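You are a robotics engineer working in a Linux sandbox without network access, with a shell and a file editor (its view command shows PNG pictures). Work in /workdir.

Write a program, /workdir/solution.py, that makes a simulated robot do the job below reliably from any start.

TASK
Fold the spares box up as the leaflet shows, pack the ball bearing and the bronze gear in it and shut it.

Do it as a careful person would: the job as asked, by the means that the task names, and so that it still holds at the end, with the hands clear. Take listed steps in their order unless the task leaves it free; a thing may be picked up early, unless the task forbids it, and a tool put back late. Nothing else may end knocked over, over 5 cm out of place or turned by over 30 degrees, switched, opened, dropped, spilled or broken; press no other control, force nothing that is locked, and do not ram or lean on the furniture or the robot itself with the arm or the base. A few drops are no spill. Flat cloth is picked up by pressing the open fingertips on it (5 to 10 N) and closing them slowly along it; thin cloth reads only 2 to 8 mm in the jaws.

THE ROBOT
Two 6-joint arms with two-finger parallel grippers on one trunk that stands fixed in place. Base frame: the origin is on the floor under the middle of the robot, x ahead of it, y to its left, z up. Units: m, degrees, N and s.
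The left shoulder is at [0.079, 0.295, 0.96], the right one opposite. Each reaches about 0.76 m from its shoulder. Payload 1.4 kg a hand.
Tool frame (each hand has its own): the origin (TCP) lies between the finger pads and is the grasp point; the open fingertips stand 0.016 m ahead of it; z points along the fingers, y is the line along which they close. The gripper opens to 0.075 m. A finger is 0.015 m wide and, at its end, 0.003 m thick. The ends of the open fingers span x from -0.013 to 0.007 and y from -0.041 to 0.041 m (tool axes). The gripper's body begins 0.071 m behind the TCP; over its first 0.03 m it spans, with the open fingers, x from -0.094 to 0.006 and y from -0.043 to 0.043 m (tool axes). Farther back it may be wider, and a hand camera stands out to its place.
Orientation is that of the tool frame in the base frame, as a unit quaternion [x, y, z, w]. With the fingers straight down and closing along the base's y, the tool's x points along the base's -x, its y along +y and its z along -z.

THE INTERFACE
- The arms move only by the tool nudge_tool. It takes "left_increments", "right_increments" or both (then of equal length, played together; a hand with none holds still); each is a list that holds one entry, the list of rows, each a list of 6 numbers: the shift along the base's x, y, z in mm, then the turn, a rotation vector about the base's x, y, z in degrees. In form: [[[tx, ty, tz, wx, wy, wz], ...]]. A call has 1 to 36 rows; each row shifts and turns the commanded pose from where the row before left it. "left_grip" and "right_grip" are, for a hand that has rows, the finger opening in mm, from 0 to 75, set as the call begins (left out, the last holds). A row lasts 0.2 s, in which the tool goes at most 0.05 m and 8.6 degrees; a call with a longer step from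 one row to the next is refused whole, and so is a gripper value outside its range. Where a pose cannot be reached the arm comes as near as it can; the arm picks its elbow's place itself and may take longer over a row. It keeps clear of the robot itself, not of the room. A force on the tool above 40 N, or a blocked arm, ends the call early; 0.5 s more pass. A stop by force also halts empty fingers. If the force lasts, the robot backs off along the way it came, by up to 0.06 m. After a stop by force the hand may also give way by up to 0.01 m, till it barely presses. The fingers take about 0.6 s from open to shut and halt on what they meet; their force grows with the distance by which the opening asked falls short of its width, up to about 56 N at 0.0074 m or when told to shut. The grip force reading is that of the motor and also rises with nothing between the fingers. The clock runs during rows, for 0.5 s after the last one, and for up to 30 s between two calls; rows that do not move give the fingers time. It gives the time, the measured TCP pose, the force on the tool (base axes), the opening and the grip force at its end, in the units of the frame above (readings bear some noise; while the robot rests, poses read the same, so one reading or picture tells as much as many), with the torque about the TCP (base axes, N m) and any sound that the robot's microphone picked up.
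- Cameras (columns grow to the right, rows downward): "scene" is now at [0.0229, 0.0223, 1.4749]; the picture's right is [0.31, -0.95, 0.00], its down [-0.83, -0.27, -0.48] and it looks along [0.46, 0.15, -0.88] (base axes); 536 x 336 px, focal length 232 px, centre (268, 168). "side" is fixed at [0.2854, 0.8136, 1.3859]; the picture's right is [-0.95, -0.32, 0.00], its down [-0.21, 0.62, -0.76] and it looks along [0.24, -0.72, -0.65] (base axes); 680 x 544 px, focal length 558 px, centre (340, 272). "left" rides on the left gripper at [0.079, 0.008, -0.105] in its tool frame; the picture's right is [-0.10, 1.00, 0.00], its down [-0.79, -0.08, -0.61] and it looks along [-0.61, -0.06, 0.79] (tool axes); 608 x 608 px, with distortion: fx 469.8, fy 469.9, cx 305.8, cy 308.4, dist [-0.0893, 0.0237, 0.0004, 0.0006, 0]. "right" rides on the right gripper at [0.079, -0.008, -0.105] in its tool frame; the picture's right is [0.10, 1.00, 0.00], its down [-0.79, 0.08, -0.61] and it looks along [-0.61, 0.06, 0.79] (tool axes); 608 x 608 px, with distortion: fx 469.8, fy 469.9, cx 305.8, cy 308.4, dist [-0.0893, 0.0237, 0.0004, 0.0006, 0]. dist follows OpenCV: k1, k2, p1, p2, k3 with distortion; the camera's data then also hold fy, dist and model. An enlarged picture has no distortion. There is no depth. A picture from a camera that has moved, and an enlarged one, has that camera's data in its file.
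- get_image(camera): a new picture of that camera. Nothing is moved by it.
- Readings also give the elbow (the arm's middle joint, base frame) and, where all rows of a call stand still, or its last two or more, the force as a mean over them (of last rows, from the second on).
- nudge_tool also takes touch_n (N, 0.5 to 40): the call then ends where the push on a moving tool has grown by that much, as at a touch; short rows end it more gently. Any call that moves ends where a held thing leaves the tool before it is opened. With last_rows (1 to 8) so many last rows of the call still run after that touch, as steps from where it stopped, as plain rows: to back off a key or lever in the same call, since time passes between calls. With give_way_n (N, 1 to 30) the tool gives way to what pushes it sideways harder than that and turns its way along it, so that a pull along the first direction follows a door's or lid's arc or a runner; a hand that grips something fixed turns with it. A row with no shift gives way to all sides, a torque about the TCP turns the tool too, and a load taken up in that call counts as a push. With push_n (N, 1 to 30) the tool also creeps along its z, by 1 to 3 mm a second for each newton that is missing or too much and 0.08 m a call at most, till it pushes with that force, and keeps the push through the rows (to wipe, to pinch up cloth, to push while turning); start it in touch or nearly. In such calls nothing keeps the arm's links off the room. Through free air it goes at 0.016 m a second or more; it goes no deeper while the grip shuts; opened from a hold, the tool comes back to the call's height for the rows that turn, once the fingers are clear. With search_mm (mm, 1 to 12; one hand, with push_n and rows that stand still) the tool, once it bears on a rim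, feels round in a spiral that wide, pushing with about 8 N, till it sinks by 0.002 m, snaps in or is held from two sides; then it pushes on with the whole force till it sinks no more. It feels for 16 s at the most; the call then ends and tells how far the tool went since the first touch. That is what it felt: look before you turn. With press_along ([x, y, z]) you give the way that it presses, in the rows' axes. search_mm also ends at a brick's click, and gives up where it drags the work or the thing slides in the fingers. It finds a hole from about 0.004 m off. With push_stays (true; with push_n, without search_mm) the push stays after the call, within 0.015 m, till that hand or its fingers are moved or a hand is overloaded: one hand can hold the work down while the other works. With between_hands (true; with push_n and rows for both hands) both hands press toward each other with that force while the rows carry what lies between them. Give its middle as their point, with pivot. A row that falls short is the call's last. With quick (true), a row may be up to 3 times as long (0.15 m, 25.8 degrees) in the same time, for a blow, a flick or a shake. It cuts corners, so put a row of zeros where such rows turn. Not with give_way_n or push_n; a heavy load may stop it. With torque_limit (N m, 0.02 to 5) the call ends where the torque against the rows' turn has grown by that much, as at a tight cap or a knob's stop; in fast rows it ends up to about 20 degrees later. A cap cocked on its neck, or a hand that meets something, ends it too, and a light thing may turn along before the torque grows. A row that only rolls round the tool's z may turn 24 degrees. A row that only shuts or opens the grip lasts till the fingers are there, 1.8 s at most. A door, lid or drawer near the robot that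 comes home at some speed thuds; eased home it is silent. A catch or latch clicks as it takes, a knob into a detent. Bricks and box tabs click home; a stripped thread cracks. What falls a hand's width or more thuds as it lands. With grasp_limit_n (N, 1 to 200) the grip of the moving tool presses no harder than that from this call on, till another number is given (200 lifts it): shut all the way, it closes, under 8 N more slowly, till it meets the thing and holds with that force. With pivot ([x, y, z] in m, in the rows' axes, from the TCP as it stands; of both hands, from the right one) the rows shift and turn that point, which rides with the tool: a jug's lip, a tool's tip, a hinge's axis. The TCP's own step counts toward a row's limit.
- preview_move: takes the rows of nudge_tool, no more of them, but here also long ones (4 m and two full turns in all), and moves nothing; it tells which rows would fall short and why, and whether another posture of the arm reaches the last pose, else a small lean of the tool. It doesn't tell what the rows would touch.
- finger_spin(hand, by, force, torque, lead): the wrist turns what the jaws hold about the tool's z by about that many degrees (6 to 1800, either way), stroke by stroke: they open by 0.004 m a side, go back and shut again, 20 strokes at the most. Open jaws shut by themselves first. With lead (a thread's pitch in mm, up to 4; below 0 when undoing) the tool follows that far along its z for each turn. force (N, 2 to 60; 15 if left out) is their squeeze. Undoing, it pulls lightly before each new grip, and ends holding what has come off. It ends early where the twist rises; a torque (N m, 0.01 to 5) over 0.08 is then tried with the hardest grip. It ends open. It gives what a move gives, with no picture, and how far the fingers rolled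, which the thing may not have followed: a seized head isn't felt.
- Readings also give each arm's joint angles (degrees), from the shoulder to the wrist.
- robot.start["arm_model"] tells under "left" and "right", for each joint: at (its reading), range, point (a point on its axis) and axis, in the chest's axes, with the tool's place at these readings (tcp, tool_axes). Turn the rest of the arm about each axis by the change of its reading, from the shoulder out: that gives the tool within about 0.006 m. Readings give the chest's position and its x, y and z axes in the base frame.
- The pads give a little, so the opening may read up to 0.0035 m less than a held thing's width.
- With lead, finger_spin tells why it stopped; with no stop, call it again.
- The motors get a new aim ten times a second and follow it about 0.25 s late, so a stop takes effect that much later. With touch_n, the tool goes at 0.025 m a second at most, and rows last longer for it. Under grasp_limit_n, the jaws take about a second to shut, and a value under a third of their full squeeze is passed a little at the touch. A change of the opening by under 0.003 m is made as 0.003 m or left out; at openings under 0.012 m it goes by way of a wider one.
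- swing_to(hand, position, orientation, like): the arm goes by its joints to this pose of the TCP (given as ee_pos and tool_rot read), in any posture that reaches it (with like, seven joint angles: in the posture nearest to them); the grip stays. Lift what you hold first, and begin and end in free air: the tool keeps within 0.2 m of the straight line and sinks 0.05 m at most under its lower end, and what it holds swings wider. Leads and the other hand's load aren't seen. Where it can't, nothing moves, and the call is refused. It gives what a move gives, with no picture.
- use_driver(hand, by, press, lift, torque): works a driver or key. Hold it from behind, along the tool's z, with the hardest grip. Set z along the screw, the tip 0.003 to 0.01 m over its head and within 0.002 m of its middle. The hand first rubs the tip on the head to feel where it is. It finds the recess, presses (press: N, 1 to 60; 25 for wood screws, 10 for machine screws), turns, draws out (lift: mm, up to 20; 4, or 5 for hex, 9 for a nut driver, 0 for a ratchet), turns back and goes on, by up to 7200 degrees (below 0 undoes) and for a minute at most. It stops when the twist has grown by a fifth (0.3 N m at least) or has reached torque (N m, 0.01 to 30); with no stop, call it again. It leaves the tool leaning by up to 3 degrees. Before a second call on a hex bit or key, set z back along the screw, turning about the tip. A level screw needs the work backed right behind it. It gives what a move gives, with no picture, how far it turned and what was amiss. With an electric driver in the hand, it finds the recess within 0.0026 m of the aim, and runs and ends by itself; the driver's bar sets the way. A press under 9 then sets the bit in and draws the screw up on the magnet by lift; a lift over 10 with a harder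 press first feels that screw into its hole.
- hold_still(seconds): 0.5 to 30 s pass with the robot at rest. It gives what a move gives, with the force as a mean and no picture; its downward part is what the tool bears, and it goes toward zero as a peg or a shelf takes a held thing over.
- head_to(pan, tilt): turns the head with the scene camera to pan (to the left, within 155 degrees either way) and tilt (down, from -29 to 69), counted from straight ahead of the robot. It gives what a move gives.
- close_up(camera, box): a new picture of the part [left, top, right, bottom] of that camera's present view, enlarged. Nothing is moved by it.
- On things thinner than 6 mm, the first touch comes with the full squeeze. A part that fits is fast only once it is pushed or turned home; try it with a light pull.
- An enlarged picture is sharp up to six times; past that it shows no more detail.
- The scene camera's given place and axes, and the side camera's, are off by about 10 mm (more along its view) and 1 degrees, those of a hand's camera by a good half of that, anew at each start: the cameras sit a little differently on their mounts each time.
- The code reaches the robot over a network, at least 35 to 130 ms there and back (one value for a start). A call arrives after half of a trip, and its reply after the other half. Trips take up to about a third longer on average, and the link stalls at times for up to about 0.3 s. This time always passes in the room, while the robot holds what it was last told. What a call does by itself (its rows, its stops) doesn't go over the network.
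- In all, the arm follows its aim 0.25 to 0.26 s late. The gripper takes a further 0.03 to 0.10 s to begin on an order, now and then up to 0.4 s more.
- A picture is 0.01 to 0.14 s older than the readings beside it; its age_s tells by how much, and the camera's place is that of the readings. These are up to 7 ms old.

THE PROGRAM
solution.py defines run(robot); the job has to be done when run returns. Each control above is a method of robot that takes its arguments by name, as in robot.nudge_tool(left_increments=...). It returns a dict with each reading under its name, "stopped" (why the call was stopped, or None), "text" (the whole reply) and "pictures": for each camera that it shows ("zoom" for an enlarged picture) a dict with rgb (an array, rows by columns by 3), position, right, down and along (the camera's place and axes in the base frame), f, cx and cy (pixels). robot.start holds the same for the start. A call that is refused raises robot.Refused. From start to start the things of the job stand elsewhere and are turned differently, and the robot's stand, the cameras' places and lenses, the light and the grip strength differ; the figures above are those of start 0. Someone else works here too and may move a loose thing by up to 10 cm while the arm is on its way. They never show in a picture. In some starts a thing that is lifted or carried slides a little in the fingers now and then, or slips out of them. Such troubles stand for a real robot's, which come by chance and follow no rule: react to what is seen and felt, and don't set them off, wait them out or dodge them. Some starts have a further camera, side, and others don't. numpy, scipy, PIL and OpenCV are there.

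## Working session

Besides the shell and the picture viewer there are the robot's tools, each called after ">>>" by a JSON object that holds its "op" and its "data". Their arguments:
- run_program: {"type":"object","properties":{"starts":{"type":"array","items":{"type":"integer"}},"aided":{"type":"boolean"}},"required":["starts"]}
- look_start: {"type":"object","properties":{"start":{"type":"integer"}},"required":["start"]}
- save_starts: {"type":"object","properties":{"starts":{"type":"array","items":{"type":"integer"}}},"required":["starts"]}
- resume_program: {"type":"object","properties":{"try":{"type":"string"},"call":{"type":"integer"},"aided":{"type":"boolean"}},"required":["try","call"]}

Start 0 reads:
clock: 0.0
left_ee_pos: [0.3657, 0.2176, 0.9503]
left_tool_rot: [0.005, 1.0, 0.0, 0.001]
left_wrist_force: [0.3, 0.5, 1.3]
left_ft_torque: [-0.03, -0.01, 0.03]
left_finger_gap: 0.075
left_grip_force: 0.1
left_joint angles: [13.3, 19.3, 0.0, 88.7, 71.9, 90.0, 12.8]
left_elbow: [0.1638, 0.275, 1.2091]
right_ee_pos: [0.2911, -0.4105, 0.9474]
right_tool_rot: [0.005, 1.0, 0.002, -0.01]
right_wrist_force: [0.6, 0.3, 1.0]
right_ft_torque: [-0.03, 0.0, 0.0]
right_finger_gap: 0.075
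right_grip_force: 0.1
right_joint angles: [-21.9, 6.9, 0.0, 104.9, 69.4, 90.2, -21.2]
right_elbow: [0.1079, -0.319, 1.222]
chest position: [-0.0001, -0.0001, 0.9602]
chest axes: [[1.0, -0.0002, 0.0], [0.0002, 1.0, 0.0], [0.0, 0.0, 1.0]]
head pan, tilt: [17.9, 61.3]
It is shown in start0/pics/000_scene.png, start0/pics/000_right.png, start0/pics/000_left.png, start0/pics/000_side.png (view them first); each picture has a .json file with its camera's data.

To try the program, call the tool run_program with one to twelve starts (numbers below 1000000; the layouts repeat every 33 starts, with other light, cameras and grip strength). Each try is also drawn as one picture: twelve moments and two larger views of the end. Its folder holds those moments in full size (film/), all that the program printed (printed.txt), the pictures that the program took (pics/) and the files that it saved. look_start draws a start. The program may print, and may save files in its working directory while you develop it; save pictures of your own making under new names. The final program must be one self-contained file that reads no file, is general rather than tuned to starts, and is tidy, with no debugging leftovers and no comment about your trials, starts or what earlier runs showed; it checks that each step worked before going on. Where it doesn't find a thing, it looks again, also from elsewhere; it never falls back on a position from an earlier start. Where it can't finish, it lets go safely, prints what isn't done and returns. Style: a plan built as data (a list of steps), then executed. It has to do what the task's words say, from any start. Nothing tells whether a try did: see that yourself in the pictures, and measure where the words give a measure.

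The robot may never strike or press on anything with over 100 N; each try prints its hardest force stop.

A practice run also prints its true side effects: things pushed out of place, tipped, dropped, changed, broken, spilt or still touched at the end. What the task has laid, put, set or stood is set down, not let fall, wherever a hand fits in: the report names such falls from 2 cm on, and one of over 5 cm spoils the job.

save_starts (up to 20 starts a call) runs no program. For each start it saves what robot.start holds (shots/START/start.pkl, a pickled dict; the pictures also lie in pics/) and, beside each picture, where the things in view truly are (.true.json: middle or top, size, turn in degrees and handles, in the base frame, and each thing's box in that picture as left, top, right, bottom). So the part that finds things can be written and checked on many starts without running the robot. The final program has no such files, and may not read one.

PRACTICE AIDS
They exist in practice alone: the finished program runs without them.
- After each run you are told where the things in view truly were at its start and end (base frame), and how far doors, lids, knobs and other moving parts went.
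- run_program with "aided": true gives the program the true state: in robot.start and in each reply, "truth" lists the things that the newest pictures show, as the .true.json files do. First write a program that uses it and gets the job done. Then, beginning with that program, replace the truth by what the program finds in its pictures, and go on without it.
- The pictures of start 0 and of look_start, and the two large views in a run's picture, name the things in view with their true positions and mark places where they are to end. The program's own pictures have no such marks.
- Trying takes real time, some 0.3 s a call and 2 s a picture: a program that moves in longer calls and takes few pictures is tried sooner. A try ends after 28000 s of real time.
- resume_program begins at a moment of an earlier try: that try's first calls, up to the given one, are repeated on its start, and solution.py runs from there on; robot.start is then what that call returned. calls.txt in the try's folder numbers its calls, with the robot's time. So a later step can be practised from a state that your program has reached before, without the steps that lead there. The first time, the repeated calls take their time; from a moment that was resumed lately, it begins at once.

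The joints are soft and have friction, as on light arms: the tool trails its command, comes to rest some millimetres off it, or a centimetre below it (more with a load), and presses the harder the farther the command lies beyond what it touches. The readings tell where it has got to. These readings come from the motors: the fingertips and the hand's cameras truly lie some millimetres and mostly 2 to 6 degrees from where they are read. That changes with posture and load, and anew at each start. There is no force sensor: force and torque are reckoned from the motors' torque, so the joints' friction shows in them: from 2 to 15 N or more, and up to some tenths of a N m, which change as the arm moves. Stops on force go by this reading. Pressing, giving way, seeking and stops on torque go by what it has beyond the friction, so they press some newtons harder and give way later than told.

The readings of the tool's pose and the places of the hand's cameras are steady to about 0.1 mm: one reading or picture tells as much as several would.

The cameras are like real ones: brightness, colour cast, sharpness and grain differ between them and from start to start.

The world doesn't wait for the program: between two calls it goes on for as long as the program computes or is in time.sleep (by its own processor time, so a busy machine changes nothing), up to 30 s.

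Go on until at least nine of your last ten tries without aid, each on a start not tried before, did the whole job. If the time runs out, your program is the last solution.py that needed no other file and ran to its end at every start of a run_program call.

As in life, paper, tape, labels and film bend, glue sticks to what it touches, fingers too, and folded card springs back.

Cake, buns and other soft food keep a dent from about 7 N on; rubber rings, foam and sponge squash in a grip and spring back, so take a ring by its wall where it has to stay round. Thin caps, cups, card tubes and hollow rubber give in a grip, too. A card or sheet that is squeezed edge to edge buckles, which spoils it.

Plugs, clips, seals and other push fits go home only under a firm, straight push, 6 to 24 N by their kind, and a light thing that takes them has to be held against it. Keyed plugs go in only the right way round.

```bash
cd /workdir; ls -laR . | head -50; for f in start0/pics/*.json; do echo $f; cat $f; echo; done; nproc; free -g; python3 -c "import cv2, numpy, scipy; print(cv2.__version__, numpy.__version__, scipy.__version__)"
```

```text
.:
total 16
drwxr-xr-x  4 agent agent 4096 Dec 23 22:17 .
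drwxr-xr-x 22 root  root  4096 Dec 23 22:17 ..
drwxr-xr-x  2 agent agent 4096 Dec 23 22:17 pics
drwxr-xr-x  3 agent agent 4096 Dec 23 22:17 start0

./pics:
total 8
drwxr-xr-x 2 agent agent 4096 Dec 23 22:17 .
drwxr-xr-x 4 agent agent 4096 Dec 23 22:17 ..

./start0:
total 12
drwxr-xr-x 3 agent agent 4096 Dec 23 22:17 .
drwxr-xr-x 4 agent agent 4096 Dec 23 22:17 ..
drwxr-xr-x 2 agent agent 4096 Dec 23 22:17 pics

./start0/pics:
total 1736
drwxr-xr-x 2 agent agent   4096 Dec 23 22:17 .
drwxr-xr-x 3 agent agent   4096 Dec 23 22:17 ..
-rw-r--r-- 1 agent agent    276 Jan  1  1970 000_left.json
-rw-r--r-- 1 agent agent 476027 Jan  1  1970 000_left.png
-rw-r--r-- 1 agent agent    276 Jan  1  1970 000_right.json
-rw-r--r-- 1 agent agent 453737 Jan  1  1970 000_right.png
-rw-r--r-- 1 agent agent    198 Jan  1  1970 000_scene.json
-rw-r--r-- 1 agent agent 294401 Jan  1  1970 000_scene.png
-rw-r--r-- 1 agent agent    199 Jan  1  1970 000_side.json
-rw-r--r-- 1 agent agent 523797 Jan  1  1970 000_side.png
start0/pics/000_left.json
{"position": [0.2865, 0.2264, 1.0548], "right": [0.1068, 0.9942, 0.0011], "down": [0.786, -0.0852, 0.6124], "along": [0.6089, -0.0646, -0.7905], "f": 469.8, "cx": 305.8, "cy": 308.4, "fy": 469.9, "dist": [-0.0893, 0.0237, 0.0004, 0.0006, 0], "model": "radial", "age_s": 0.038}
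start0/pics/000_right.json
{"position": [0.2149, -0.4169, 1.0527], "right": [-0.0865, 0.9963, 0.0069], "down": [0.8009, 0.0654, 0.5952], "along": [0.5925, 0.057, -0.8035], "f": 469.8, "cx": 305.8, "cy": 308.4, "fy": 469.9, "dist": [-0.0893, 0.0237, 0.0004, 0.0006, 0], "model": "radial", "age_s": 0.034}
start0/pics/000_scene.json
{"position": [0.0229, 0.0223, 1.4749], "right": [0.3074, -0.9516, 0.0], "down": [-0.8343, -0.2695, -0.4809], "along": [0.4577, 0.1478, -0.8768], "f": 231.7, "cx": 268.0, "cy": 168.0, "age_s": 0.025}
start0/pics/000_side.json
{"position": [0.2854, 0.8136, 1.3859], "right": [-0.9482, -0.3176, 0.0], "down": [-0.2063, 0.6161, -0.7602], "along": [0.2414, -0.7208, -0.6497], "f": 558.2, "cx": 340.0, "cy": 272.0, "age_s": 0.049}
2
               total        used        free      shared  buff/cache   available
Mem:               3           0           3           0           0           3
Swap:              0           0           0
4.12.0 2.3.5 1.16.1
```

View /workdir/start0/pics/000_scene.png

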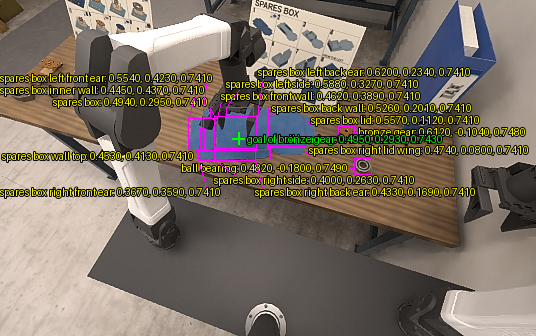

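View /workdir/start0/pics/000_side.png

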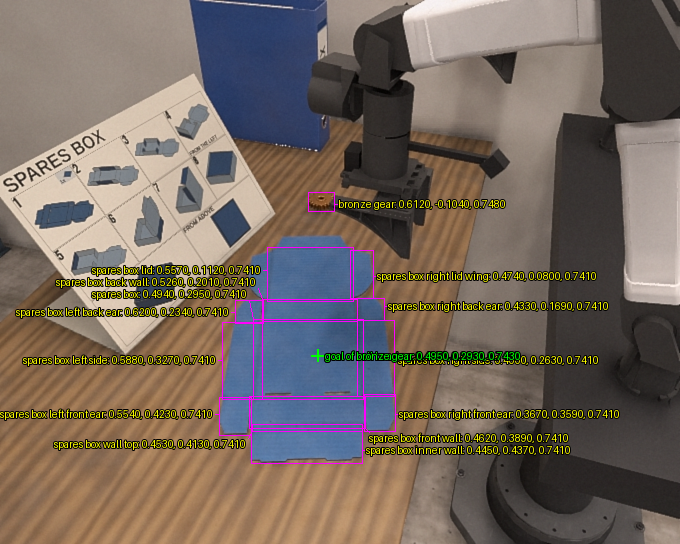

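View /workdir/start0/pics/000_left.png

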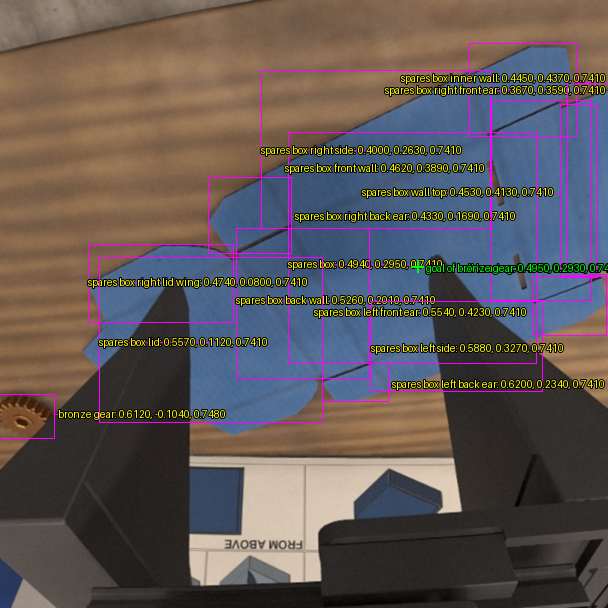

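View /workdir/start0/pics/000_right.png

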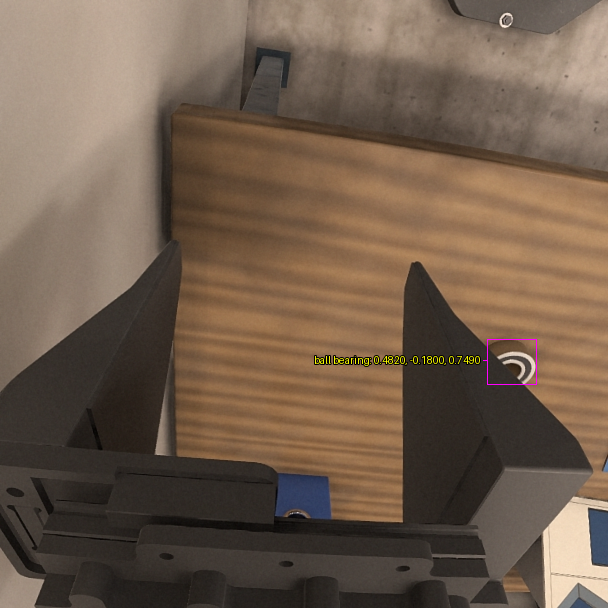

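>>> {"op": "save_starts", "data": {"starts": [0,1,2,3,4,5,6,7,8,9,10,11,12,13,14,15,16,17,18,19]}}

```text
shots/0: start.pkl, pics/000_scene.true.json, pics/000_right.true.json, pics/000_left.true.json, pics/000_side.true.json
shots/1: start.pkl, pics/000_scene.true.json, pics/000_right.true.json, pics/000_left.true.json, pics/000_side.true.json
shots/2: start.pkl, pics/000_scene.true.json, pics/000_right.true.json, pics/000_left.true.json, pics/000_side.true.json
shots/3: start.pkl, pics/000_scene.true.json, pics/000_right.true.json, pics/000_left.true.json, pics/000_side.true.json
shots/4: start.pkl, pics/000_scene.true.json, pics/000_right.true.json, pics/000_left.true.json, pics/000_side.true.json
shots/5: start.pkl, pics/000_scene.true.json, pics/000_right.true.json, pics/000_left.true.json, pics/000_side.true.json
shots/6: start.pkl, pics/000_scene.true.json, pics/000_right.true.json, pics/000_left.true.json, pics/000_side.true.json
shots/7: start.pkl, pics/000_scene.true.json, pics/000_right.true.json, pics/000_left.true.json, pics/000_side.true.json
shots/8: start.pkl, pics/000_scene.true.json, pics/000_right.true.json, pics/000_left.true.json, pics/000_side.true.json
shots/9: start.pkl, pics/000_scene.true.json, pics/000_right.true.json, pics/000_left.true.json, pics/000_side.true.json
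shots/10: start.pkl, pics/000_scene.true.json, pics/000_right.true.json, pics/000_left.true.json, pics/000_side.true.json
shots/11: start.pkl, pics/000_scene.true.json, pics/000_right.true.json, pics/000_left.true.json, pics/000_side.true.json
shots/12: start.pkl, pics/000_scene.true.json, pics/000_right.true.json, pics/000_left.true.json, pics/000_side.true.json
shots/13: start.pkl, pics/000_scene.true.json, pics/000_right.true.json, pics/000_left.true.json, pics/000_side.true.json
shots/14: start.pkl, pics/000_scene.true.json, pics/000_right.true.json, pics/000_left.true.json, pics/000_side.true.json
shots/15: start.pkl, pics/000_scene.true.json, pics/000_right.true.json, pics/000_left.true.json, pics/000_side.true.json
shots/16: start.pkl, pics/000_scene.true.json, pics/000_right.true.json, pics/000_left.true.json, pics/000_side.true.json
shots/17: start.pkl, pics/000_scene.true.json, pics/000_right.true.json, pics/000_left.true.json, pics/000_side.true.json
shots/18: start.pkl, pics/000_scene.true.json, pics/000_right.true.json, pics/000_left.true.json, pics/000_side.true.json
shots/19: start.pkl, pics/000_scene.true.json, pics/000_right.true.json, pics/000_left.true.json, pics/000_side.true.json
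```

```bash
cd /workdir; cat > solution.py <<'E'
import numpy as np, cv2
def sv(n,p): cv2.imwrite(n, cv2.cvtColor(np.asarray(p['rgb']), cv2.COLOR_RGB2BGR))
def run(robot):
    print({k:v for k,v in robot.start.items() if k!='pictures'})
    r=robot.close_up(camera='side', box=[0,60,290,370]); print(r['text']); print(r.keys()); sv('z0.png', r['pictures']['zoom'])
    r=robot.close_up(camera='side', box=[0,130,145,275]); sv('z1.png', r['pictures']['zoom'])
    r=robot.close_up(camera='side', box=[110,80,255,225]); sv('z2.png', r['pictures']['zoom'])
    r=robot.close_up(camera='side', box=[190,220,430,480]); sv('z3.png', r['pictures']['zoom'])
    r=robot.head_to(pan=10,tilt=40); print(r['text']); print(r.keys(), r['pictures'].keys())
    r=robot.close_up(camera='scene', box=[200,100,340,220]); sv('z4.png', r['pictures']['zoom'])
E
```

```text
(no output)
```

>>> {"op": "run_program", "data": {"starts": [0], "aided": true}}

```text
start 0: the program ran to its end; ended at 2 s after 6 calls; force stops 0; side effects: none; picture: runs/002_start0/film.png
truly, at the start (base frame, m): spares box middle [0.494, 0.295, 0.741], turned -161.0 degrees; ball bearing middle [0.482, -0.18, 0.749], turned 113.0 degrees; spares box inside top [0.495, 0.293, 0.743], turned -161.0 degrees; bronze gear middle [0.612, -0.104, 0.748], turned 145.0 degrees; spares box right side middle [0.4, 0.263, 0.741], turned to 0.0 degrees (shut 90.0, open 0.0); spares box right back ear middle [0.433, 0.169, 0.741], turned to 0.0 degrees (shut 90.0, open 0.0); spares box right front ear middle [0.367, 0.359, 0.741], turned to -0.0 degrees (shut 90.0, open 0.0); spares box back wall middle [0.526, 0.201, 0.741], turned to -0.0 degrees (shut 90.0, open 0.0); spares box right lid wing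 middle [0.474, 0.08, 0.741], turned to 0.0 degrees (shut 90.0, open 0.0); spares box front wall middle [0.462, 0.389, 0.741], turned to -0.0 degrees (shut 90.0, open 0.0); spares box wall top middle [0.453, 0.413, 0.741], turned to -0.0 degrees (shut 90.0, open 0.0); spares box lid middle [0.557, 0.112, 0.741], turned to 0.0 degrees (shut 90.0, open 0.0); spares box inner wall middle [0.445, 0.437, 0.741], turned to 0.0 degrees (shut 90.0, open 0.0); spares box left side middle [0.588, 0.327, 0.741], turned to 0.0 degrees (shut 90.0, open 0.0); spares box left back ear middle [0.62, 0.234, 0.741], turned to 0.0 degrees (shut 90.0, open 0.0); spares box left front ear middle [0.554, 0.423, 0.741], turned to -0.0 degrees (shut 90.0, open 0.0)
truly, at the end (base frame, m): spares box middle [0.494, 0.295, 0.741], turned -161.0 degrees; ball bearing middle [0.482, -0.18, 0.749], turned 113.0 degrees; spares box inside top [0.495, 0.293, 0.743], turned -161.0 degrees; bronze gear middle [0.612, -0.104, 0.748], turned 145.0 degrees; spares box right side middle [0.4, 0.263, 0.741], turned to 0.0 degrees (shut 90.0, open 0.0); spares box right back ear middle [0.433, 0.169, 0.741], turned to 0.0 degrees (shut 90.0, open 0.0); spares box right front ear middle [0.367, 0.359, 0.741], turned to -0.0 degrees (shut 90.0, open 0.0); spares box back wall middle [0.526, 0.201, 0.741], turned to -0.0 degrees (shut 90.0, open 0.0); spares box right lid wing middle [0.474, 0.08, 0.741], turned to 0.0 degrees (shut 90.0, open 0.0); spares box front wall middle [0.462, 0.389, 0.741], turned to -0.0 degrees (shut 90.0, open 0.0); spares box wall top middle [0.453, 0.413, 0.741], turned to -0.0 degrees (shut 90.0, open 0.0); spares box lid middle [0.557, 0.112, 0.741], turned to 0.0 degrees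 (shut 90.0, open 0.0); spares box inner wall middle [0.445, 0.437, 0.741], turned to 0.0 degrees (shut 90.0, open 0.0); spares box left side middle [0.588, 0.327, 0.741], turned to 0.0 degrees (shut 90.0, open 0.0); spares box left back ear middle [0.62, 0.234, 0.741], turned to 0.0 degrees (shut 90.0, open 0.0); spares box left front ear middle [0.554, 0.423, 0.741], turned to -0.0 degrees (shut 90.0, open 0.0)
truly, parts that move: spares box right side turns from 90 (shut) to 0 (open) degrees: 0 at the start, 0 to 0 on the way, 0 at the end; spares box right back ear turns from 90 (shut) to 0 (open) degrees: 0 at the start, 0 to 0 on the way, 0 at the end; spares box right front ear turns from 90 (shut) to 0 (open) degrees: -0 at the start, -0 to -0 on the way, -0 at the end; spares box back wall turns from 90 (shut) to 0 (open) degrees: -0 at the start, -0 to -0 on the way, -0 at the end; spares box right lid wing turns from 90 (shut) to 0 (open) degrees: 0 at the start, 0 to 0 on the way, 0 at the end; spares box front wall turns from 90 (shut) to 0 (open) degrees: -0 at the start, -0 to -0 on the way, -0 at the end; spares box wall top turns from 90 (shut) to 0 (open) degrees: -0 at the start, -0 to -0 on the way, -0 at the end; spares box lid turns from 90 (shut) to 0 (open) degrees: 0 at the start, 0 to 0 on the way, 0 at the end
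954, 0.0], [0.1644, 0.2753, 0.2491], [0.4092, 0.2174, 0.2305], [0.4478, 0.2083, 0.1566], [0.4094, 0.2174, 0.1212]], 'axis': [[0.0, 0.0, -1.0], [0.2302, 0.9731, 0.0], [0.0, 0.0, 0.0], [0.2302, 0.9731, 0.0], [0.2302, 0.9731, 0.0], [0.9731, -0.2302, 0.0015], [-0.0016, -0.0002, 1.0]], 'slides': [False, False, False, False, False, False, False], 'tcp': [0.3656, 0.2178, -0.0098], 'tool_axes': [[-1.0, 0.0095, -0.0016], [0.0095, 1.0, 0.0002], [0.0016, 0.0002, -1.0]]}, 'right': {'at': [-21.86, 6.94, 0.0, 104.85, 69.38, 90.21, -21.23], 'range': [[-148.0, 173.0], [-88.0, 118.0], [0.0, 0.0], [2.0, 175.0], [-88.0, 88.0], [2.0, 178.0], [-118.0, 118.0]], 'point': [[0.06, -0.3, -0.0409], [0.0786, -0.3074, 0.0], [0.0786, -0.3074, 0.0], [0.1082, -0.3193, 0.2621], [0.34, -0.4123, 0.2268], [0.3752, -0.4265, 0.152], [0.3379, -0.4116, 0.1175]], 'axis': [[0.0, 0.0, 1.0], [0.3723, 0.9281, 0.0], [0.0, 0.0, 0.0], [0.3723, 0.9281, 0.0], [0.3723, 0.9281, 0.0], [-0.9279, 0.3722, 0.0205], [-0.0204, 0.0042, -0.9998]], 'slides': [False, False, False, False, False, False, False], 'tcp': [0.2912, -0.4106, -0.0126], 'tool_axes': [[-0.9997, 0.0109, 0.0204], [0.011, 0.9999, 0.004], [-0.0204, 0.0042, -0.9998]]}}}
1.75 times; it has an f, cx and cy of its own
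dict_keys(['stopped', 'text', '1.75 times; it has an f, cx and cy of its own', 'truth', 'pictures'])
clock: 1.7
left_ee_pos: [0.3658, 0.2179, 0.9503]
left_tool_rot: [0.004, 1.0, 0.0, 0.001]
left_wrist_force: [0.2, -0.4, -0.2]
left_ft_torque: [0.0, -0.01, 0.0]
left_finger_gap: 0.075
left_grip_force: 0.0
left_joint angles: [13.3, 19.3, 0.0, 88.7, 71.9, 90.0, 12.8]
left_elbow: [0.1638, 0.275, 1.2091]
right_ee_pos: [0.2912, -0.4104, 0.9474]
right_tool_rot: [0.005, 1.0, 0.002, -0.01]
right_wrist_force: [0.0, 0.6, -1.1]
right_ft_torque: [0.0, -0.02, -0.01]
right_finger_gap: 0.075
right_grip_force: 0.1
right_joint angles: [-21.8, 6.9, 0.0, 104.9, 69.4, 90.2, -21.2]
right_elbow: [0.1079, -0.319, 1.222]
chest position: [-0.0001, -0.0001, 0.9602]
chest axes: [[1.0, 0.0, 0.0], [0.0, 1.0, 0.0], [0.0, 0.0, 1.0]]
head pan, tilt: [10.0, 40.0]
dict_keys(['stopped', 'text', 'clock', 'left_ee_pos', 'left_tool_rot', 'left_wrist_force', 'left_ft_torque', 'left_finger_gap', 'left_grip_force', 'left_joint angles', 'left_elbow', 'right_ee_pos', 'right_tool_rot', 'right_wrist_force', 'right_ft_torque', 'right_finger_gap', 'right_grip_force', 'right_joint angles', 'right_elbow', 'chest position', 'chest axes', 'head pan, tilt', 'truth', 'pictures']) dict_keys([])
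```

```bash
cd /workdir; ls -R runs | head -60; cat runs/002_start0/printed.txt | head -c 9000; echo; cat shots/0/pics/000_side.true.json
```

```text
runs:
002_start0

runs/002_start0:
calls.txt
film
film.png
pics
printed.txt
solution.py
z0.png
z1.png
z2.png
z3.png
z4.png

runs/002_start0/film:
00_0s.png
01_0s.png
02_0s.png
03_0s.png
04_0s.png
05_0s.png
06_2s.png
07_2s.png
08_2s.png
09_2s.png
10_2s.png
11_2s.png

runs/002_start0/pics:
000_left.json
000_left.png
000_right.json
000_right.png
000_scene.json
000_scene.png
000_side.json
000_side.png
001_zoom.json
001_zoom.png
002_zoom.json
002_zoom.png
003_zoom.json
003_zoom.png
004_zoom.json
004_zoom.png
006_zoom.json
006_zoom.png
{'stopped': None, 'text': 'clock: 0.0\nleft_ee_pos: [0.3657, 0.2176, 0.9503]\nleft_tool_rot: [0.005, 1.0, 0.0, 0.001]\nleft_wrist_force: [0.3, 0.5, 1.3]\nleft_ft_torque: [-0.03, -0.01, 0.03]\nleft_finger_gap: 0.075\nleft_grip_force: 0.1\nleft_joint angles: [13.3, 19.3, 0.0, 88.7, 71.9, 90.0, 12.8]\nleft_elbow: [0.1638, 0.275, 1.2091]\nright_ee_pos: [0.2911, -0.4105, 0.9474]\nright_tool_rot: [0.005, 1.0, 0.002, -0.01]\nright_wrist_force: [0.6, 0.3, 1.0]\nright_ft_torque: [-0.03, 0.0, 0.0]\nright_finger_gap: 0.075\nright_grip_force: 0.1\nright_joint angles: [-21.9, 6.9, 0.0, 104.9, 69.4, 90.2, -21.2]\nright_elbow: [0.1079, -0.319, 1.222]\nchest position: [-0.0001, -0.0001, 0.9602]\nchest axes: [[1.0, -0.0002, 0.0], [0.0002, 1.0, 0.0], [0.0, 0.0, 1.0]]\nhead pan, tilt: [17.9, 61.3]', 'clock': 0.0, 'left_ee_pos': [0.3657, 0.2176, 0.9503], 'left_tool_rot': [0.005, 1.0, 0.0, 0.001], 'left_wrist_force': [0.3, 0.5, 1.3], 'left_ft_torque': [-0.03, -0.01, 0.03], 'left_finger_gap': 0.075, 'left_grip_force': 0.1, 'left_joint angles': [13.3, 19.3, 0.0, 88.7, 71.9, 90.0, 12.8], 'left_elbow': [0.1638, 0.275, 1.2091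], 'right_ee_pos': [0.2911, -0.4105, 0.9474], 'right_tool_rot': [0.005, 1.0, 0.002, -0.01], 'right_wrist_force': [0.6, 0.3, 1.0], 'right_ft_torque': [-0.03, 0.0, 0.0], 'right_finger_gap': 0.075, 'right_grip_force': 0.1, 'right_joint angles': [-21.9, 6.9, 0.0, 104.9, 69.4, 90.2, -21.2], 'right_elbow': [0.1079, -0.319, 1.222], 'chest position': [-0.0001, -0.0001, 0.9602], 'chest axes': [[1.0, -0.0002, 0.0], [0.0002, 1.0, 0.0], [0.0, 0.0, 1.0]], 'head pan, tilt': [17.9, 61.3], 'truth': [{'name': 'spares box', 'centre': [0.494, 0.295, 0.741], 'size': [0.153, 0.153, 0.003], 'yaw': -161.0, 'tilt': 0, 'foot_top_z': [0.74, 0.743]}, {'name': 'ball bearing', 'centre': [0.482, -0.18, 0.749], 'size': [0.052, 0.052, 0.018], 'yaw': 113.0, 'tilt': 0, 'foot_top_z': [0.74, 0.758]}, {'name': 'spares box inside', 'top': [0.495, 0.293, 0.743], 'size': [0.126, 0.116], 'yaw': -161.0}, {'name': 'bronze gear', 'centre': [0.612, -0.104, 0.748], 'size': [0.054, 0.054, 0.016], 'yaw': 145.0, 'tilt': 0, 'foot_top_z': [0.74, 0.756]}, {'name': 'spares box right side', 'centre': [0.4, 0.263, 0.741], 'moves': 'turns', 'axis': [-0.33, 0.95, 0.0], 'pivot': [0.422, 0.27, 0.741], 'now': 0.0, 'shut_open': [90.0, 0.0]}, {'name': 'spares box right back ear', 'centre': [0.433, 0.169, 0.741], 'handles': [[0.443, 0.153, 0.741]], 'moves': 'turns', 'axis': [-0.95, -0.33, 0.0], 'pivot': [0.423, 0.193, 0.741], 'now': 0.0, 'shut_open': [90.0, 0.0]}, {'name': 'spares box right front ear', 'centre': [0.367, 0.359, 0.741], 'handles': [[0.364, 0.381, 0.741]], 'moves': 'turns', 'axis': [0.95, 0.33, 0.0], 'pivot': [0.376, 0.332, 0.741], 'now': -0.0, 'shut_open': [90.0, 0.0]}, {'name': 'spares box back wall', 'centre': [0.526, 0.201, 0.741], 'moves': 'turns', 'axis': [-0.95, -0.33, 0.0], 'pivot': [0.519, 0.222, 0.741], 'now':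 -0.0, 'shut_open': [90.0, 0.0]}, {'name': 'spares box right lid wing', 'centre': [0.474, 0.08, 0.741], 'handles': [[0.466, 0.067, 0.741]], 'moves': 'turns', 'axis': [-0.33, 0.95, 0.0], 'pivot': [0.489, 0.089, 0.741], 'now': 0.0, 'shut_open': [90.0, 0.0]}, {'name': 'spares box front wall', 'centre': [0.462, 0.389, 0.741], 'moves': 'turns', 'axis': [0.95, 0.33, 0.0], 'pivot': [0.469, 0.367, 0.741], 'now': -0.0, 'shut_open': [90.0, 0.0]}, {'name': 'spares box wall top', 'centre': [0.453, 0.413, 0.741], 'moves': 'turns', 'axis': [0.95, 0.33, 0.0], 'pivot': [0.454, 0.41, 0.741], 'now': -0.0, 'shut_open': [90.0, 0.0]}, {'name': 'spares box lid', 'centre': [0.557, 0.112, 0.741], 'moves': 'turns', 'axis': [-0.95, -0.33, 0.0], 'pivot': [0.534, 0.18, 0.741], 'now': 0.0, 'shut_open': [90.0, 0.0]}, {'name': 'spares box inner wall', 'centre': [0.445, 0.437, 0.741], 'handles': [[0.44, 0.451, 0.741]], 'moves': 'turns', 'axis': [0.95, 0.33, 0.0], 'pivot': [0.452, 0.416, 0.741], 'now': 0.0, 'shut_open': [90.0, 0.0]}, {'name': 'spares box left side', 'centre': [0.588, 0.327, 0.741], 'moves': 'turns', 'axis': [0.33, -0.95, 0.0], 'pivot': [0.566, 0.32, 0.741], 'now': 0.0, 'shut_open': [90.0, 0.0]}, {'name': 'spares box left back ear', 'centre': [0.62, 0.234, 0.741], 'handles': [[0.617, 0.213, 0.741]], 'moves': 'turns', 'axis': [-0.95, -0.33, 0.0], 'pivot': [0.612, 0.258, 0.741], 'now': 0.0, 'shut_open': [90.0, 0.0]}, {'name': 'spares box left front ear', 'centre': [0.554, 0.423, 0.741], 'handles': [[0.538, 0.441, 0.741]], 'moves': 'turns', 'axis': [0.95, 0.33, 0.0], 'pivot': [0.564, 0.396, 0.741], 'now': -0.0, 'shut_open': [90.0, 0.0]}], 'arm_model': {'left': {'at': [13.31, 19.31, 0.0, 88.68, 71.92, 90.03, 12.76], 'range': [[-148.0, 173.0], [-88.0, 118.0], [0.0, 0.0], [2.0, 175.0], [-88.0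, 88.0], [2.0, 178.0], [-118.0, 118.0]], 'point': [[0.06, 0.3, -0.0409], [0.0795, 0.2954, 0.0], [0.0795, 0.2954, 0.0], [0.1644, 0.2753, 0.2491], [0.4092, 0.2174, 0.2305], [0.4478, 0.2083, 0.1566], [0.4094, 0.2174, 0.1212]], 'axis': [[0.0, 0.0, -1.0], [0.2302, 0.9731, 0.0], [0.0, 0.0, 0.0], [0.2302, 0.9731, 0.0], [0.2302, 0.9731, 0.0], [0.9731, -0.2302, 0.0015], [-0.0016, -0.0002, 1.0]], 'slides': [False, False, False, False, False, False, False], 'tcp': [0.3656, 0.2178, -0.0098], 'tool_axes': [[-1.0, 0.0095, -0.0016], [0.0095, 1.0, 0.0002], [0.0016, 0.0002, -1.0]]}, 'right': {'at': [-21.86, 6.94, 0.0, 104.85, 69.38, 90.21, -21.23], 'range': [[-148.0, 173.0], [-88.0, 118.0], [0.0, 0.0], [2.0, 175.0], [-88.0, 88.0], [2.0, 178.0], [-118.0, 118.0]], 'point': [[0.06, -0.3, -0.0409], [0.0786, -0.3074, 0.0], [0.0786, -0.3074, 0.0], [0.1082, -0.3193, 0.2621], [0.34, -0.4123, 0.2268], [0.3752, -0.4265, 0.152], [0.3379, -0.4116, 0.1175]], 'axis': [[0.0, 0.0, 1.0], [0.3723, 0.9281, 0.0], [0.0, 0.0, 0.0], [0.3723, 0.9281, 0.0], [0.3723, 0.9281, 0.0], [-0.9279, 0.3722, 0.0205], [-0.0204, 0.0042, -0.9998]], 'slides': [False, False, False, False, False, False, False], 'tcp': [0.2912, -0.4106, -0.0126], 'tool_axes': [[-0.9997, 0.0109, 0.0204], [0.011, 0.9999, 0.004], [-0.0204, 0.0042, -0.9998]]}}}
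1.75 times; it has an f, cx and cy of its own
dict_keys(['stopped', 'text', '1.75 times; it has an f, cx and cy of its own', 'truth', 'pictures'])
clock: 1.7
left_ee_pos: [0.3658, 0.2179, 0.9503]
left_tool_rot: [0.004, 1.0, 0.0, 0.001]
left_wrist_force: [0.2, -0.4, -0.2]
left_ft_torque: [0.0, -0.01, 0.0]
left_finger_gap: 0.075
left_grip_force: 0.0
left_joint angles: [13.3, 19.3, 0.0, 88.7, 71.9, 90.0, 12.8]
left_elbow: [0.1638, 0.275, 1.2091]
right_ee_pos: [0.2912, -0.4104, 0.9474]
right_tool_rot: [0.005, 1.0, 0.002, -0.01]
right_wrist_force: [0.0, 0.6, -1.1]
right_ft_torque: [0.0, -0.02, -0.01]
right_finger_gap: 0.075
right_grip_force: 0.1
right_joint angles: [-21.8, 6.9, 0.0, 104.9, 69.4, 90.2, -21.2]
right_elbow: [0.1079, -0.319, 1.222]
chest position: [-0.0001, -0.0001, 0.9602]
chest axes: [[1.0, 0.0, 0.0], [0.0, 1.0, 0.0], [0.0, 0.0, 1.0]]
head pan, tilt: [10.0, 40.0]
dict_keys(['stopped', 'text', 'clock', 'left_ee_pos', 'left_tool_rot', 'left_wrist_force', 'left_ft_torque', 'left_finger_gap', 'left_grip_force', 'left_joint angles', 'left_elbow', 'right_ee_pos', 'right_tool_rot', 'right_wrist_force', 'right_ft_torque', 'right_finger_gap', 'right_grip_force', 'right_joint angles', 'right_elbow', 'chest position', 'chest axes', 'head pan, tilt', 'truth', 'pictures']) dict_keys([])

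{"time_s": 0.0, "things": [{"name": "spares box", "centre": [0.494, 0.295, 0.741], "size": [0.153, 0.153, 0.003], "yaw": -161.0, "tilt": 0, "foot_top_z": [0.74, 0.743], "box": [253, 319, 363, 399]}, {"name": "ball bearing", "centre": [0.482, -0.18, 0.749], "size": [0.052, 0.052, 0.018], "yaw": 113.0, "tilt": 0, "foot_top_z": [0.74, 0.758]}, {"name": "spares box inside", "top": [0.495, 0.293, 0.743], "size": [0.126, 0.116], "yaw": -161.0}, {"name": "bronze gear", "centre": [0.612, -0.104, 0.748], "size": [0.054, 0.054, 0.016], "yaw": 145.0, "tilt": 0, "foot_top_z": [0.74, 0.756], "box": [308, 192, 334, 211]}, {"name": "spares box right side", "centre": [0.4, 0.263, 0.741], "moves": "turns", "axis": [-0.33, 0.95, 0.0], "pivot": [0.422, 0.27, 0.741], "now": 0.0, "shut_open": [90.0, 0.0], "box": [357, 320, 394, 396]}, {"name": "spares box right back ear", "centre": [0.433, 0.169, 0.741], "handles": [[0.443, 0.153, 0.741]], "moves": "turns", "axis": [-0.95, -0.33, 0.0], "pivot": [0.423, 0.193, 0.741], "now": 0.0, "shut_open": [90.0, 0.0], "box": [357, 298, 384, 320]}, {"name": "spares box right front ear", "centre": [0.367, 0.359, 0.741], "handles": [[0.364, 0.381, 0.741]], "moves": "turns", "axis": [0.95, 0.33, 0.0], "pivot": [0.376, 0.332, 0.741], "now": -0.0, "shut_open": [90.0, 0.0], "box": [364, 394, 395, 431]}, {"name": "spares box back wall", "centre": [0.526, 0.201, 0.741], "moves": "turns", "axis": [-0.95, -0.33, 0.0], "pivot": [0.519, 0.222, 0.741], "now": -0.0, "shut_open": [90.0, 0.0], "box": [262, 299, 357, 321]}, {"name": "spares box right lid wing", "centre": [0.474, 0.08, 0.741], "handles": [[0.466, 0.067, 0.741]], "moves": "turns", "axis": [-0.33, 0.95, 0.0], "pivot": [0.489, 0.089, 0.741], "now": 0.0, "shut_open": [90.0, 0.0], "box": [350, 250, 373, 298]}, {"name":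 "spares box front wall", "centre": [0.462, 0.389, 0.741], "moves": "turns", "axis": [0.95, 0.33, 0.0], "pivot": [0.469, 0.367, 0.741], "now": -0.0, "shut_open": [90.0, 0.0], "box": [249, 396, 365, 428]}, {"name": "spares box wall top", "centre": [0.453, 0.413, 0.741], "moves": "turns", "axis": [0.95, 0.33, 0.0], "pivot": [0.454, 0.41, 0.741], "now": -0.0, "shut_open": [90.0, 0.0], "box": [252, 424, 362, 431]}, {"name": "spares box lid", "centre": [0.557, 0.112, 0.741], "moves": "turns", "axis": [-0.95, -0.33, 0.0], "pivot": [0.534, 0.18, 0.741], "now": 0.0, "shut_open": [90.0, 0.0], "box": [267, 247, 353, 301]}, {"name": "spares box inner wall", "centre": [0.445, 0.437, 0.741], "handles": [[0.44, 0.451, 0.741]], "moves": "turns", "axis": [0.95, 0.33, 0.0], "pivot": [0.452, 0.416, 0.741], "now": 0.0, "shut_open": [90.0, 0.0], "box": [251, 428, 362, 463]}, {"name": "spares box left side", "centre": [0.588, 0.327, 0.741], "moves": "turns", "axis": [0.33, -0.95, 0.0], "pivot": [0.566, 0.32, 0.741], "now": 0.0, "shut_open": [90.0, 0.0], "box": [222, 322, 262, 399]}, {"name": "spares box left back ear", "centre": [0.62, 0.234, 0.741], "handles": [[0.617, 0.213, 0.741]], "moves": "turns", "axis": [-0.95, -0.33, 0.0], "pivot": [0.612, 0.258, 0.741], "now": 0.0, "shut_open": [90.0, 0.0], "box": [235, 300, 263, 323]}, {"name": "spares box left front ear", "centre": [0.554, 0.423, 0.741], "handles": [[0.538, 0.441, 0.741]], "moves": "turns", "axis": [0.95, 0.33, 0.0], "pivot": [0.564, 0.396, 0.741], "now": -0.0, "shut_open": [90.0, 0.0], "box": [219, 397, 251, 435]}]}
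```

View /workdir/runs/002_start0/z0.png

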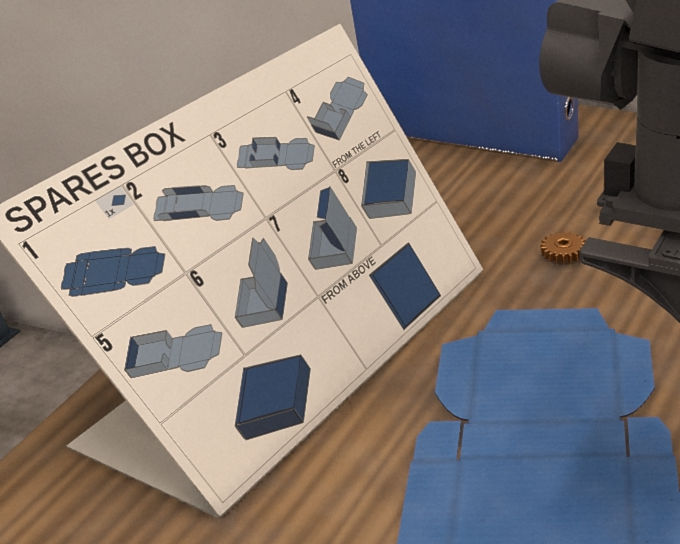

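View /workdir/runs/002_start0/z3.png

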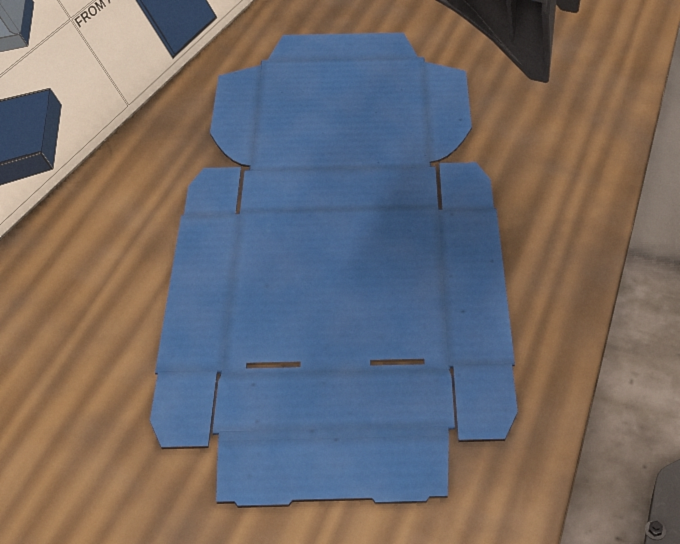

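View /workdir/runs/002_start0/z4.png

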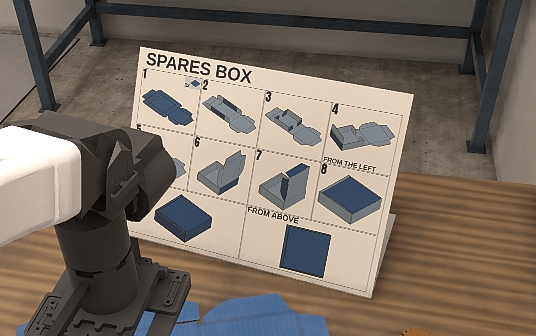

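```bash
cd /workdir; cat > an1.py <<'E'
import pickle, json, glob, numpy as np, cv2, os
ims=[]
for s in range(20):
    d=pickle.load(open(f'shots/{s}/start.pkl','rb'))
    T={}
    for f in glob.glob(f'shots/{s}/pics/*.true.json'):
        for t in json.load(open(f))['things']: T[t['name']]=t
    b=T.get('spares box')
    others={k:(v.get('centre'),v.get('size')) for k,v in T.items() if not k.startswith('spares')}
    print(s, list(d['pictures'].keys()), b['centre'],b['size'],b['yaw'], T['spares box inside']['size'], others, d['left_ee_pos'], d['right_ee_pos'], d['head pan, tilt'], d['chest position'])
    ims.append(cv2.cvtColor(d['pictures']['scene']['rgb'],cv2.COLOR_RGB2BGR))
for k in range(2):
    sub=ims[k*10:(k+1)*10]+[ims[0]*0]*2
    cv2.imwrite(f'pics/scenes{k}.png', np.vstack([np.hstack(sub[i*3:i*3+3]) for i in range(4)]))
E
python3 an1.py
```

```text
0 ['scene', 'right', 'left', 'side'] [0.494, 0.295, 0.741] [0.153, 0.153, 0.003] -161.0 [0.126, 0.116] {'ball bearing': ([0.482, -0.18, 0.749], [0.052, 0.052, 0.018]), 'bronze gear': ([0.612, -0.104, 0.748], [0.054, 0.054, 0.016])} [0.3657, 0.2176, 0.9503] [0.2911, -0.4105, 0.9474] [17.9, 61.3] [-0.0001, -0.0001, 0.9602]
1 ['scene', 'right', 'left', 'side'] [0.375, 0.263, 0.741] [0.153, 0.153, 0.003] 155.0 [0.126, 0.116] {'ball bearing': ([0.359, -0.282, 0.749], [0.052, 0.052, 0.018]), 'bronze gear': ([0.365, -0.162, 0.748], [0.054, 0.054, 0.016])} [0.2938, 0.1605, 0.9882] [0.2872, -0.4254, 0.9477] [16.5, 66.3] [0.0, -0.0, 0.96]
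2 ['scene', 'right', 'left', 'side'] [0.451, 0.113, 0.741] [0.153, 0.153, 0.003] 157.0 [0.126, 0.116] {'ball bearing': ([0.448, -0.307, 0.749], [0.052, 0.052, 0.018]), 'bronze gear': ([0.318, -0.186, 0.748], [0.054, 0.054, 0.016]), 'priming bung': ([0.28, 0.605, 0.756], [0.02, 0.02, 0.02]), 'black thumb nut': ([0.345, 0.635, 0.747], [0.026, 0.026, 0.015]), 'pump vane': ([0.49, 0.652, 0.758], [0.011, 0.005, 0.023])} [0.2756, 0.4459, 1.0076] [0.2484, -0.4779, 0.9484] [-1.7, 58.4] [0.0, -0.0, 0.96]
3 ['scene', 'right', 'left', 'side'] [0.451, 0.109, 0.741] [0.153, 0.153, 0.003] -8.0 [0.126, 0.116] {'ball bearing': ([0.644, -0.148, 0.749], [0.052, 0.052, 0.018]), 'bronze gear': ([0.438, -0.258, 0.748], [0.054, 0.054, 0.016]), 'priming bung': ([0.38, 0.705, 0.756], [0.02, 0.02, 0.02]), 'black thumb nut': ([0.445, 0.735, 0.747], [0.026, 0.026, 0.015]), 'pump vane': ([0.515, 0.71, 0.758], [0.011, 0.005, 0.023])} [0.3315, 0.5154, 0.9513] [0.3806, -0.2008, 0.9502] [2.7, 57.1] [-0.0001, 0.0, 0.96]
4 ['scene', 'right', 'left', 'side'] [0.429, 0.25, 0.741] [0.153, 0.153, 0.003] 142.0 [0.126, 0.116] {'ball bearing': ([0.321, -0.257, 0.749], [0.052, 0.052, 0.018]), 'bronze gear': ([0.328, -0.125, 0.748], [0.054, 0.054, 0.016])} [0.3304, 0.2151, 0.9549] [0.3093, -0.1218, 0.9726] [2.3, 62.8] [0.0001, 0.0, 0.9601]
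5 ['scene', 'right', 'left', 'side'] [0.458, 0.323, 0.741] [0.153, 0.153, 0.003] 24.0 [0.126, 0.116] {'ball bearing': ([0.619, -0.011, 0.749], [0.052, 0.052, 0.018]), 'bronze gear': ([0.511, -0.24, 0.748], [0.054, 0.054, 0.016])} [0.2808, 0.2789, 0.9723] [0.297, -0.4, 0.9732] [21.1, 57.9] [0.0, 0.0001, 0.9599]
6 ['scene', 'right', 'left', 'side'] [0.448, 0.044, 0.741] [0.153, 0.153, 0.003] -16.0 [0.126, 0.116] {'ball bearing': ([0.58, -0.178, 0.749], [0.052, 0.052, 0.018]), 'bronze gear': ([0.361, -0.182, 0.748], [0.054, 0.054, 0.016])} [0.3174, 0.1063, 0.9507] [0.3429, -0.1933, 0.9504] [-1.7, 59.0] [0.0001, 0.0002, 0.96]
7 ['scene', 'right', 'left', 'side'] [0.427, 0.245, 0.741] [0.153, 0.153, 0.003] -160.0 [0.126, 0.116] {'ball bearing': ([0.343, -0.077, 0.749], [0.052, 0.052, 0.018]), 'bronze gear': ([0.44, -0.114, 0.748], [0.054, 0.054, 0.016])} [0.3122, 0.245, 0.9495] [0.2878, -0.4237, 1.0093] [3.3, 62.6] [0.0001, 0.0001, 0.96]
8 ['scene', 'right', 'left', 'side'] [0.382, 0.182, 0.741] [0.153, 0.153, 0.003] 175.0 [0.126, 0.116] {'ball bearing': ([0.273, -0.281, 0.749], [0.052, 0.052, 0.018]), 'bronze gear': ([0.398, -0.205, 0.748], [0.054, 0.054, 0.016]), 'black thumb nut': ([0.345, 0.635, 0.747], [0.026, 0.026, 0.015]), 'pump vane': ([0.49, 0.652, 0.758], [0.011, 0.005, 0.023]), 'priming bung': ([0.28, 0.605, 0.756], [0.02, 0.02, 0.02])} [0.3435, 0.4992, 0.9519] [0.3355, -0.2056, 0.9867] [-12.6, 64.5] [-0.0, -0.0001, 0.9601]
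9 ['scene', 'right', 'left', 'side'] [0.549, 0.197, 0.741] [0.153, 0.153, 0.003] 155.0 [0.126, 0.116] {'ball bearing': ([0.542, -0.206, 0.749], [0.052, 0.052, 0.018]), 'bronze gear': ([0.522, -0.433, 0.748], [0.054, 0.054, 0.016]), 'priming bung': ([0.48, 0.505, 0.756], [0.02, 0.02, 0.02]), 'black thumb nut': ([0.545, 0.535, 0.747], [0.026, 0.026, 0.015]), 'pump cover': ([0.53, 0.65, 0.748], [0.102, 0.054, 0.017]), 'pump vane': ([0.615, 0.552, 0.758], [0.011, 0.005, 0.023])} [0.264, 0.4589, 0.9848] [0.3205, -0.5265, 0.9518] [5.0, 50.7] [0.0001, 0.0001, 0.9598]
10 ['scene', 'right', 'left', 'side'] [0.458, 0.123, 0.741] [0.153, 0.153, 0.003] 146.0 [0.126, 0.116] {'ball bearing': ([0.378, -0.184, 0.749], [0.052, 0.052, 0.018]), 'bronze gear': ([0.503, -0.277, 0.748], [0.054, 0.054, 0.016])} [0.3091, 0.1198, 0.9507] [0.3699, -0.1926, 0.9508] [-20.1, 51.1] [-0.0, 0.0002, 0.9601]
11 ['scene', 'right', 'left', 'side'] [0.534, 0.116, 0.741] [0.153, 0.153, 0.003] 24.0 [0.126, 0.116] {'ball bearing': ([0.437, -0.147, 0.749], [0.052, 0.052, 0.018]), 'bronze gear': ([0.529, -0.314, 0.748], [0.054, 0.054, 0.016]), 'priming bung': ([0.38, 0.555, 0.756], [0.02, 0.02, 0.02]), 'black thumb nut': ([0.445, 0.585, 0.747], [0.026, 0.026, 0.015]), 'pump vane': ([0.59, 0.518, 0.758], [0.011, 0.005, 0.023]), 'pump cover': ([0.43, 0.7, 0.748], [0.102, 0.054, 0.017])} [0.2791, 0.4369, 0.9981] [0.2387, -0.4799, 1.0223] [-16.7, 60.5] [0.0, -0.0001, 0.9601]
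12 ['scene', 'right', 'left', 'side'] [0.425, -0.01, 0.741] [0.153, 0.153, 0.003] -168.0 [0.126, 0.116] {'ball bearing': ([0.323, -0.324, 0.749], [0.052, 0.052, 0.018]), 'bronze gear': ([0.415, -0.341, 0.748], [0.054, 0.054, 0.016]), 'priming bung': ([0.33, 0.555, 0.756], [0.02, 0.02, 0.02]), 'black thumb nut': ([0.395, 0.585, 0.747], [0.026, 0.026, 0.015]), 'pump vane': ([0.465, 0.602, 0.758], [0.011, 0.005, 0.023])} [0.3021, 0.3872, 0.9488] [0.3517, -0.2789, 0.9506] [-15.2, 53.6] [0.0, -0.0, 0.9601]
13 ['scene', 'right', 'left', 'side'] [0.456, 0.054, 0.741] [0.153, 0.153, 0.003] -165.0 [0.126, 0.116] {'ball bearing': ([0.338, -0.226, 0.749], [0.052, 0.052, 0.018]), 'bronze gear': ([0.542, -0.25, 0.748], [0.054, 0.054, 0.016]), 'black thumb nut': ([0.395, 0.635, 0.747], [0.026, 0.026, 0.015]), 'priming bung': ([0.33, 0.605, 0.756], [0.02, 0.02, 0.02]), 'pump vane': ([0.54, 0.652, 0.758], [0.011, 0.005, 0.023]), 'pump cover': ([0.38, 0.75, 0.748], [0.102, 0.054, 0.017])} [0.3546, 0.4847, 0.95] [0.2403, -0.4936, 0.9481] [-15.8, 67.7] [0.0002, -0.0, 0.9598]
14 ['scene', 'right', 'left', 'side'] [0.395, 0.166, 0.741] [0.153, 0.153, 0.003] 9.0 [0.126, 0.116] {'ball bearing': ([0.361, -0.149, 0.749], [0.052, 0.052, 0.018]), 'bronze gear': ([0.524, 0.026, 0.748], [0.054, 0.054, 0.016])} [0.3768, 0.209, 0.9507] [0.3173, -0.103, 0.9509] [11.0, 62.0] [0.0002, 0.0001, 0.9601]
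15 ['scene', 'right', 'left', 'side'] [0.374, 0.132, 0.741] [0.153, 0.153, 0.003] 33.0 [0.126, 0.116] {'ball bearing': ([0.53, -0.26, 0.749], [0.052, 0.052, 0.018]), 'bronze gear': ([0.526, -0.113, 0.748], [0.054, 0.054, 0.016])} [0.3133, 0.1078, 0.9876] [0.2614, -0.4591, 0.9477] [16.5, 67.1] [-0.0001, -0.0, 0.96]
16 ['scene', 'right', 'left', 'side'] [0.382, 0.09, 0.741] [0.153, 0.153, 0.003] -13.0 [0.126, 0.116] {'ball bearing': ([0.323, -0.349, 0.749], [0.052, 0.052, 0.018]), 'bronze gear': ([0.363, -0.254, 0.748], [0.054, 0.054, 0.016]), 'black thumb nut': ([0.345, 0.535, 0.747], [0.026, 0.026, 0.015]), 'priming bung': ([0.28, 0.505, 0.756], [0.02, 0.02, 0.02]), 'pump vane': ([0.49, 0.51, 0.758], [0.011, 0.005, 0.023])} [0.2978, 0.3997, 0.9489] [0.3108, -0.2421, 0.9974] [-24.6, 66.2] [0.0, -0.0, 0.9601]
17 ['scene', 'right', 'left', 'side'] [0.422, 0.168, 0.741] [0.153, 0.153, 0.003] 152.0 [0.126, 0.116] {'ball bearing': ([0.294, -0.239, 0.749], [0.052, 0.052, 0.018]), 'bronze gear': ([0.396, -0.197, 0.748], [0.054, 0.054, 0.016])} [0.3679, 0.2181, 0.9506] [0.3136, -0.1, 0.9514] [-1.2, 63.9] [-0.0002, 0.0, 0.9598]
18 ['scene', 'right', 'left', 'side'] [0.5, 0.192, 0.741] [0.153, 0.153, 0.003] 144.0 [0.126, 0.116] {'ball bearing': ([0.533, -0.286, 0.749], [0.052, 0.052, 0.018]), 'bronze gear': ([0.555, -0.136, 0.748], [0.054, 0.054, 0.016]), 'priming bung': ([0.38, 0.655, 0.756], [0.02, 0.02, 0.02]), 'black thumb nut': ([0.445, 0.685, 0.747], [0.026, 0.026, 0.015]), 'pump vane': ([0.59, 0.618, 0.758], [0.011, 0.005, 0.023]), 'pump cover': ([0.43, 0.8, 0.748], [0.102, 0.054, 0.017])} [0.2531, 0.4742, 0.9998] [0.2732, -0.4506, 1.0021] [18.3, 57.7] [0.0001, 0.0, 0.9599]
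19 ['scene', 'right', 'left', 'side'] [0.454, 0.298, 0.741] [0.153, 0.153, 0.003] 12.0 [0.126, 0.116] {'ball bearing': ([0.543, 0.03, 0.749], [0.052, 0.052, 0.018]), 'bronze gear': ([0.404, -0.036, 0.748], [0.054, 0.054, 0.016])} [0.325, 0.2914, 1.0259] [0.3011, -0.3923, 0.9881] [23.0, 53.6] [-0.0002, -0.0, 0.9599]
```

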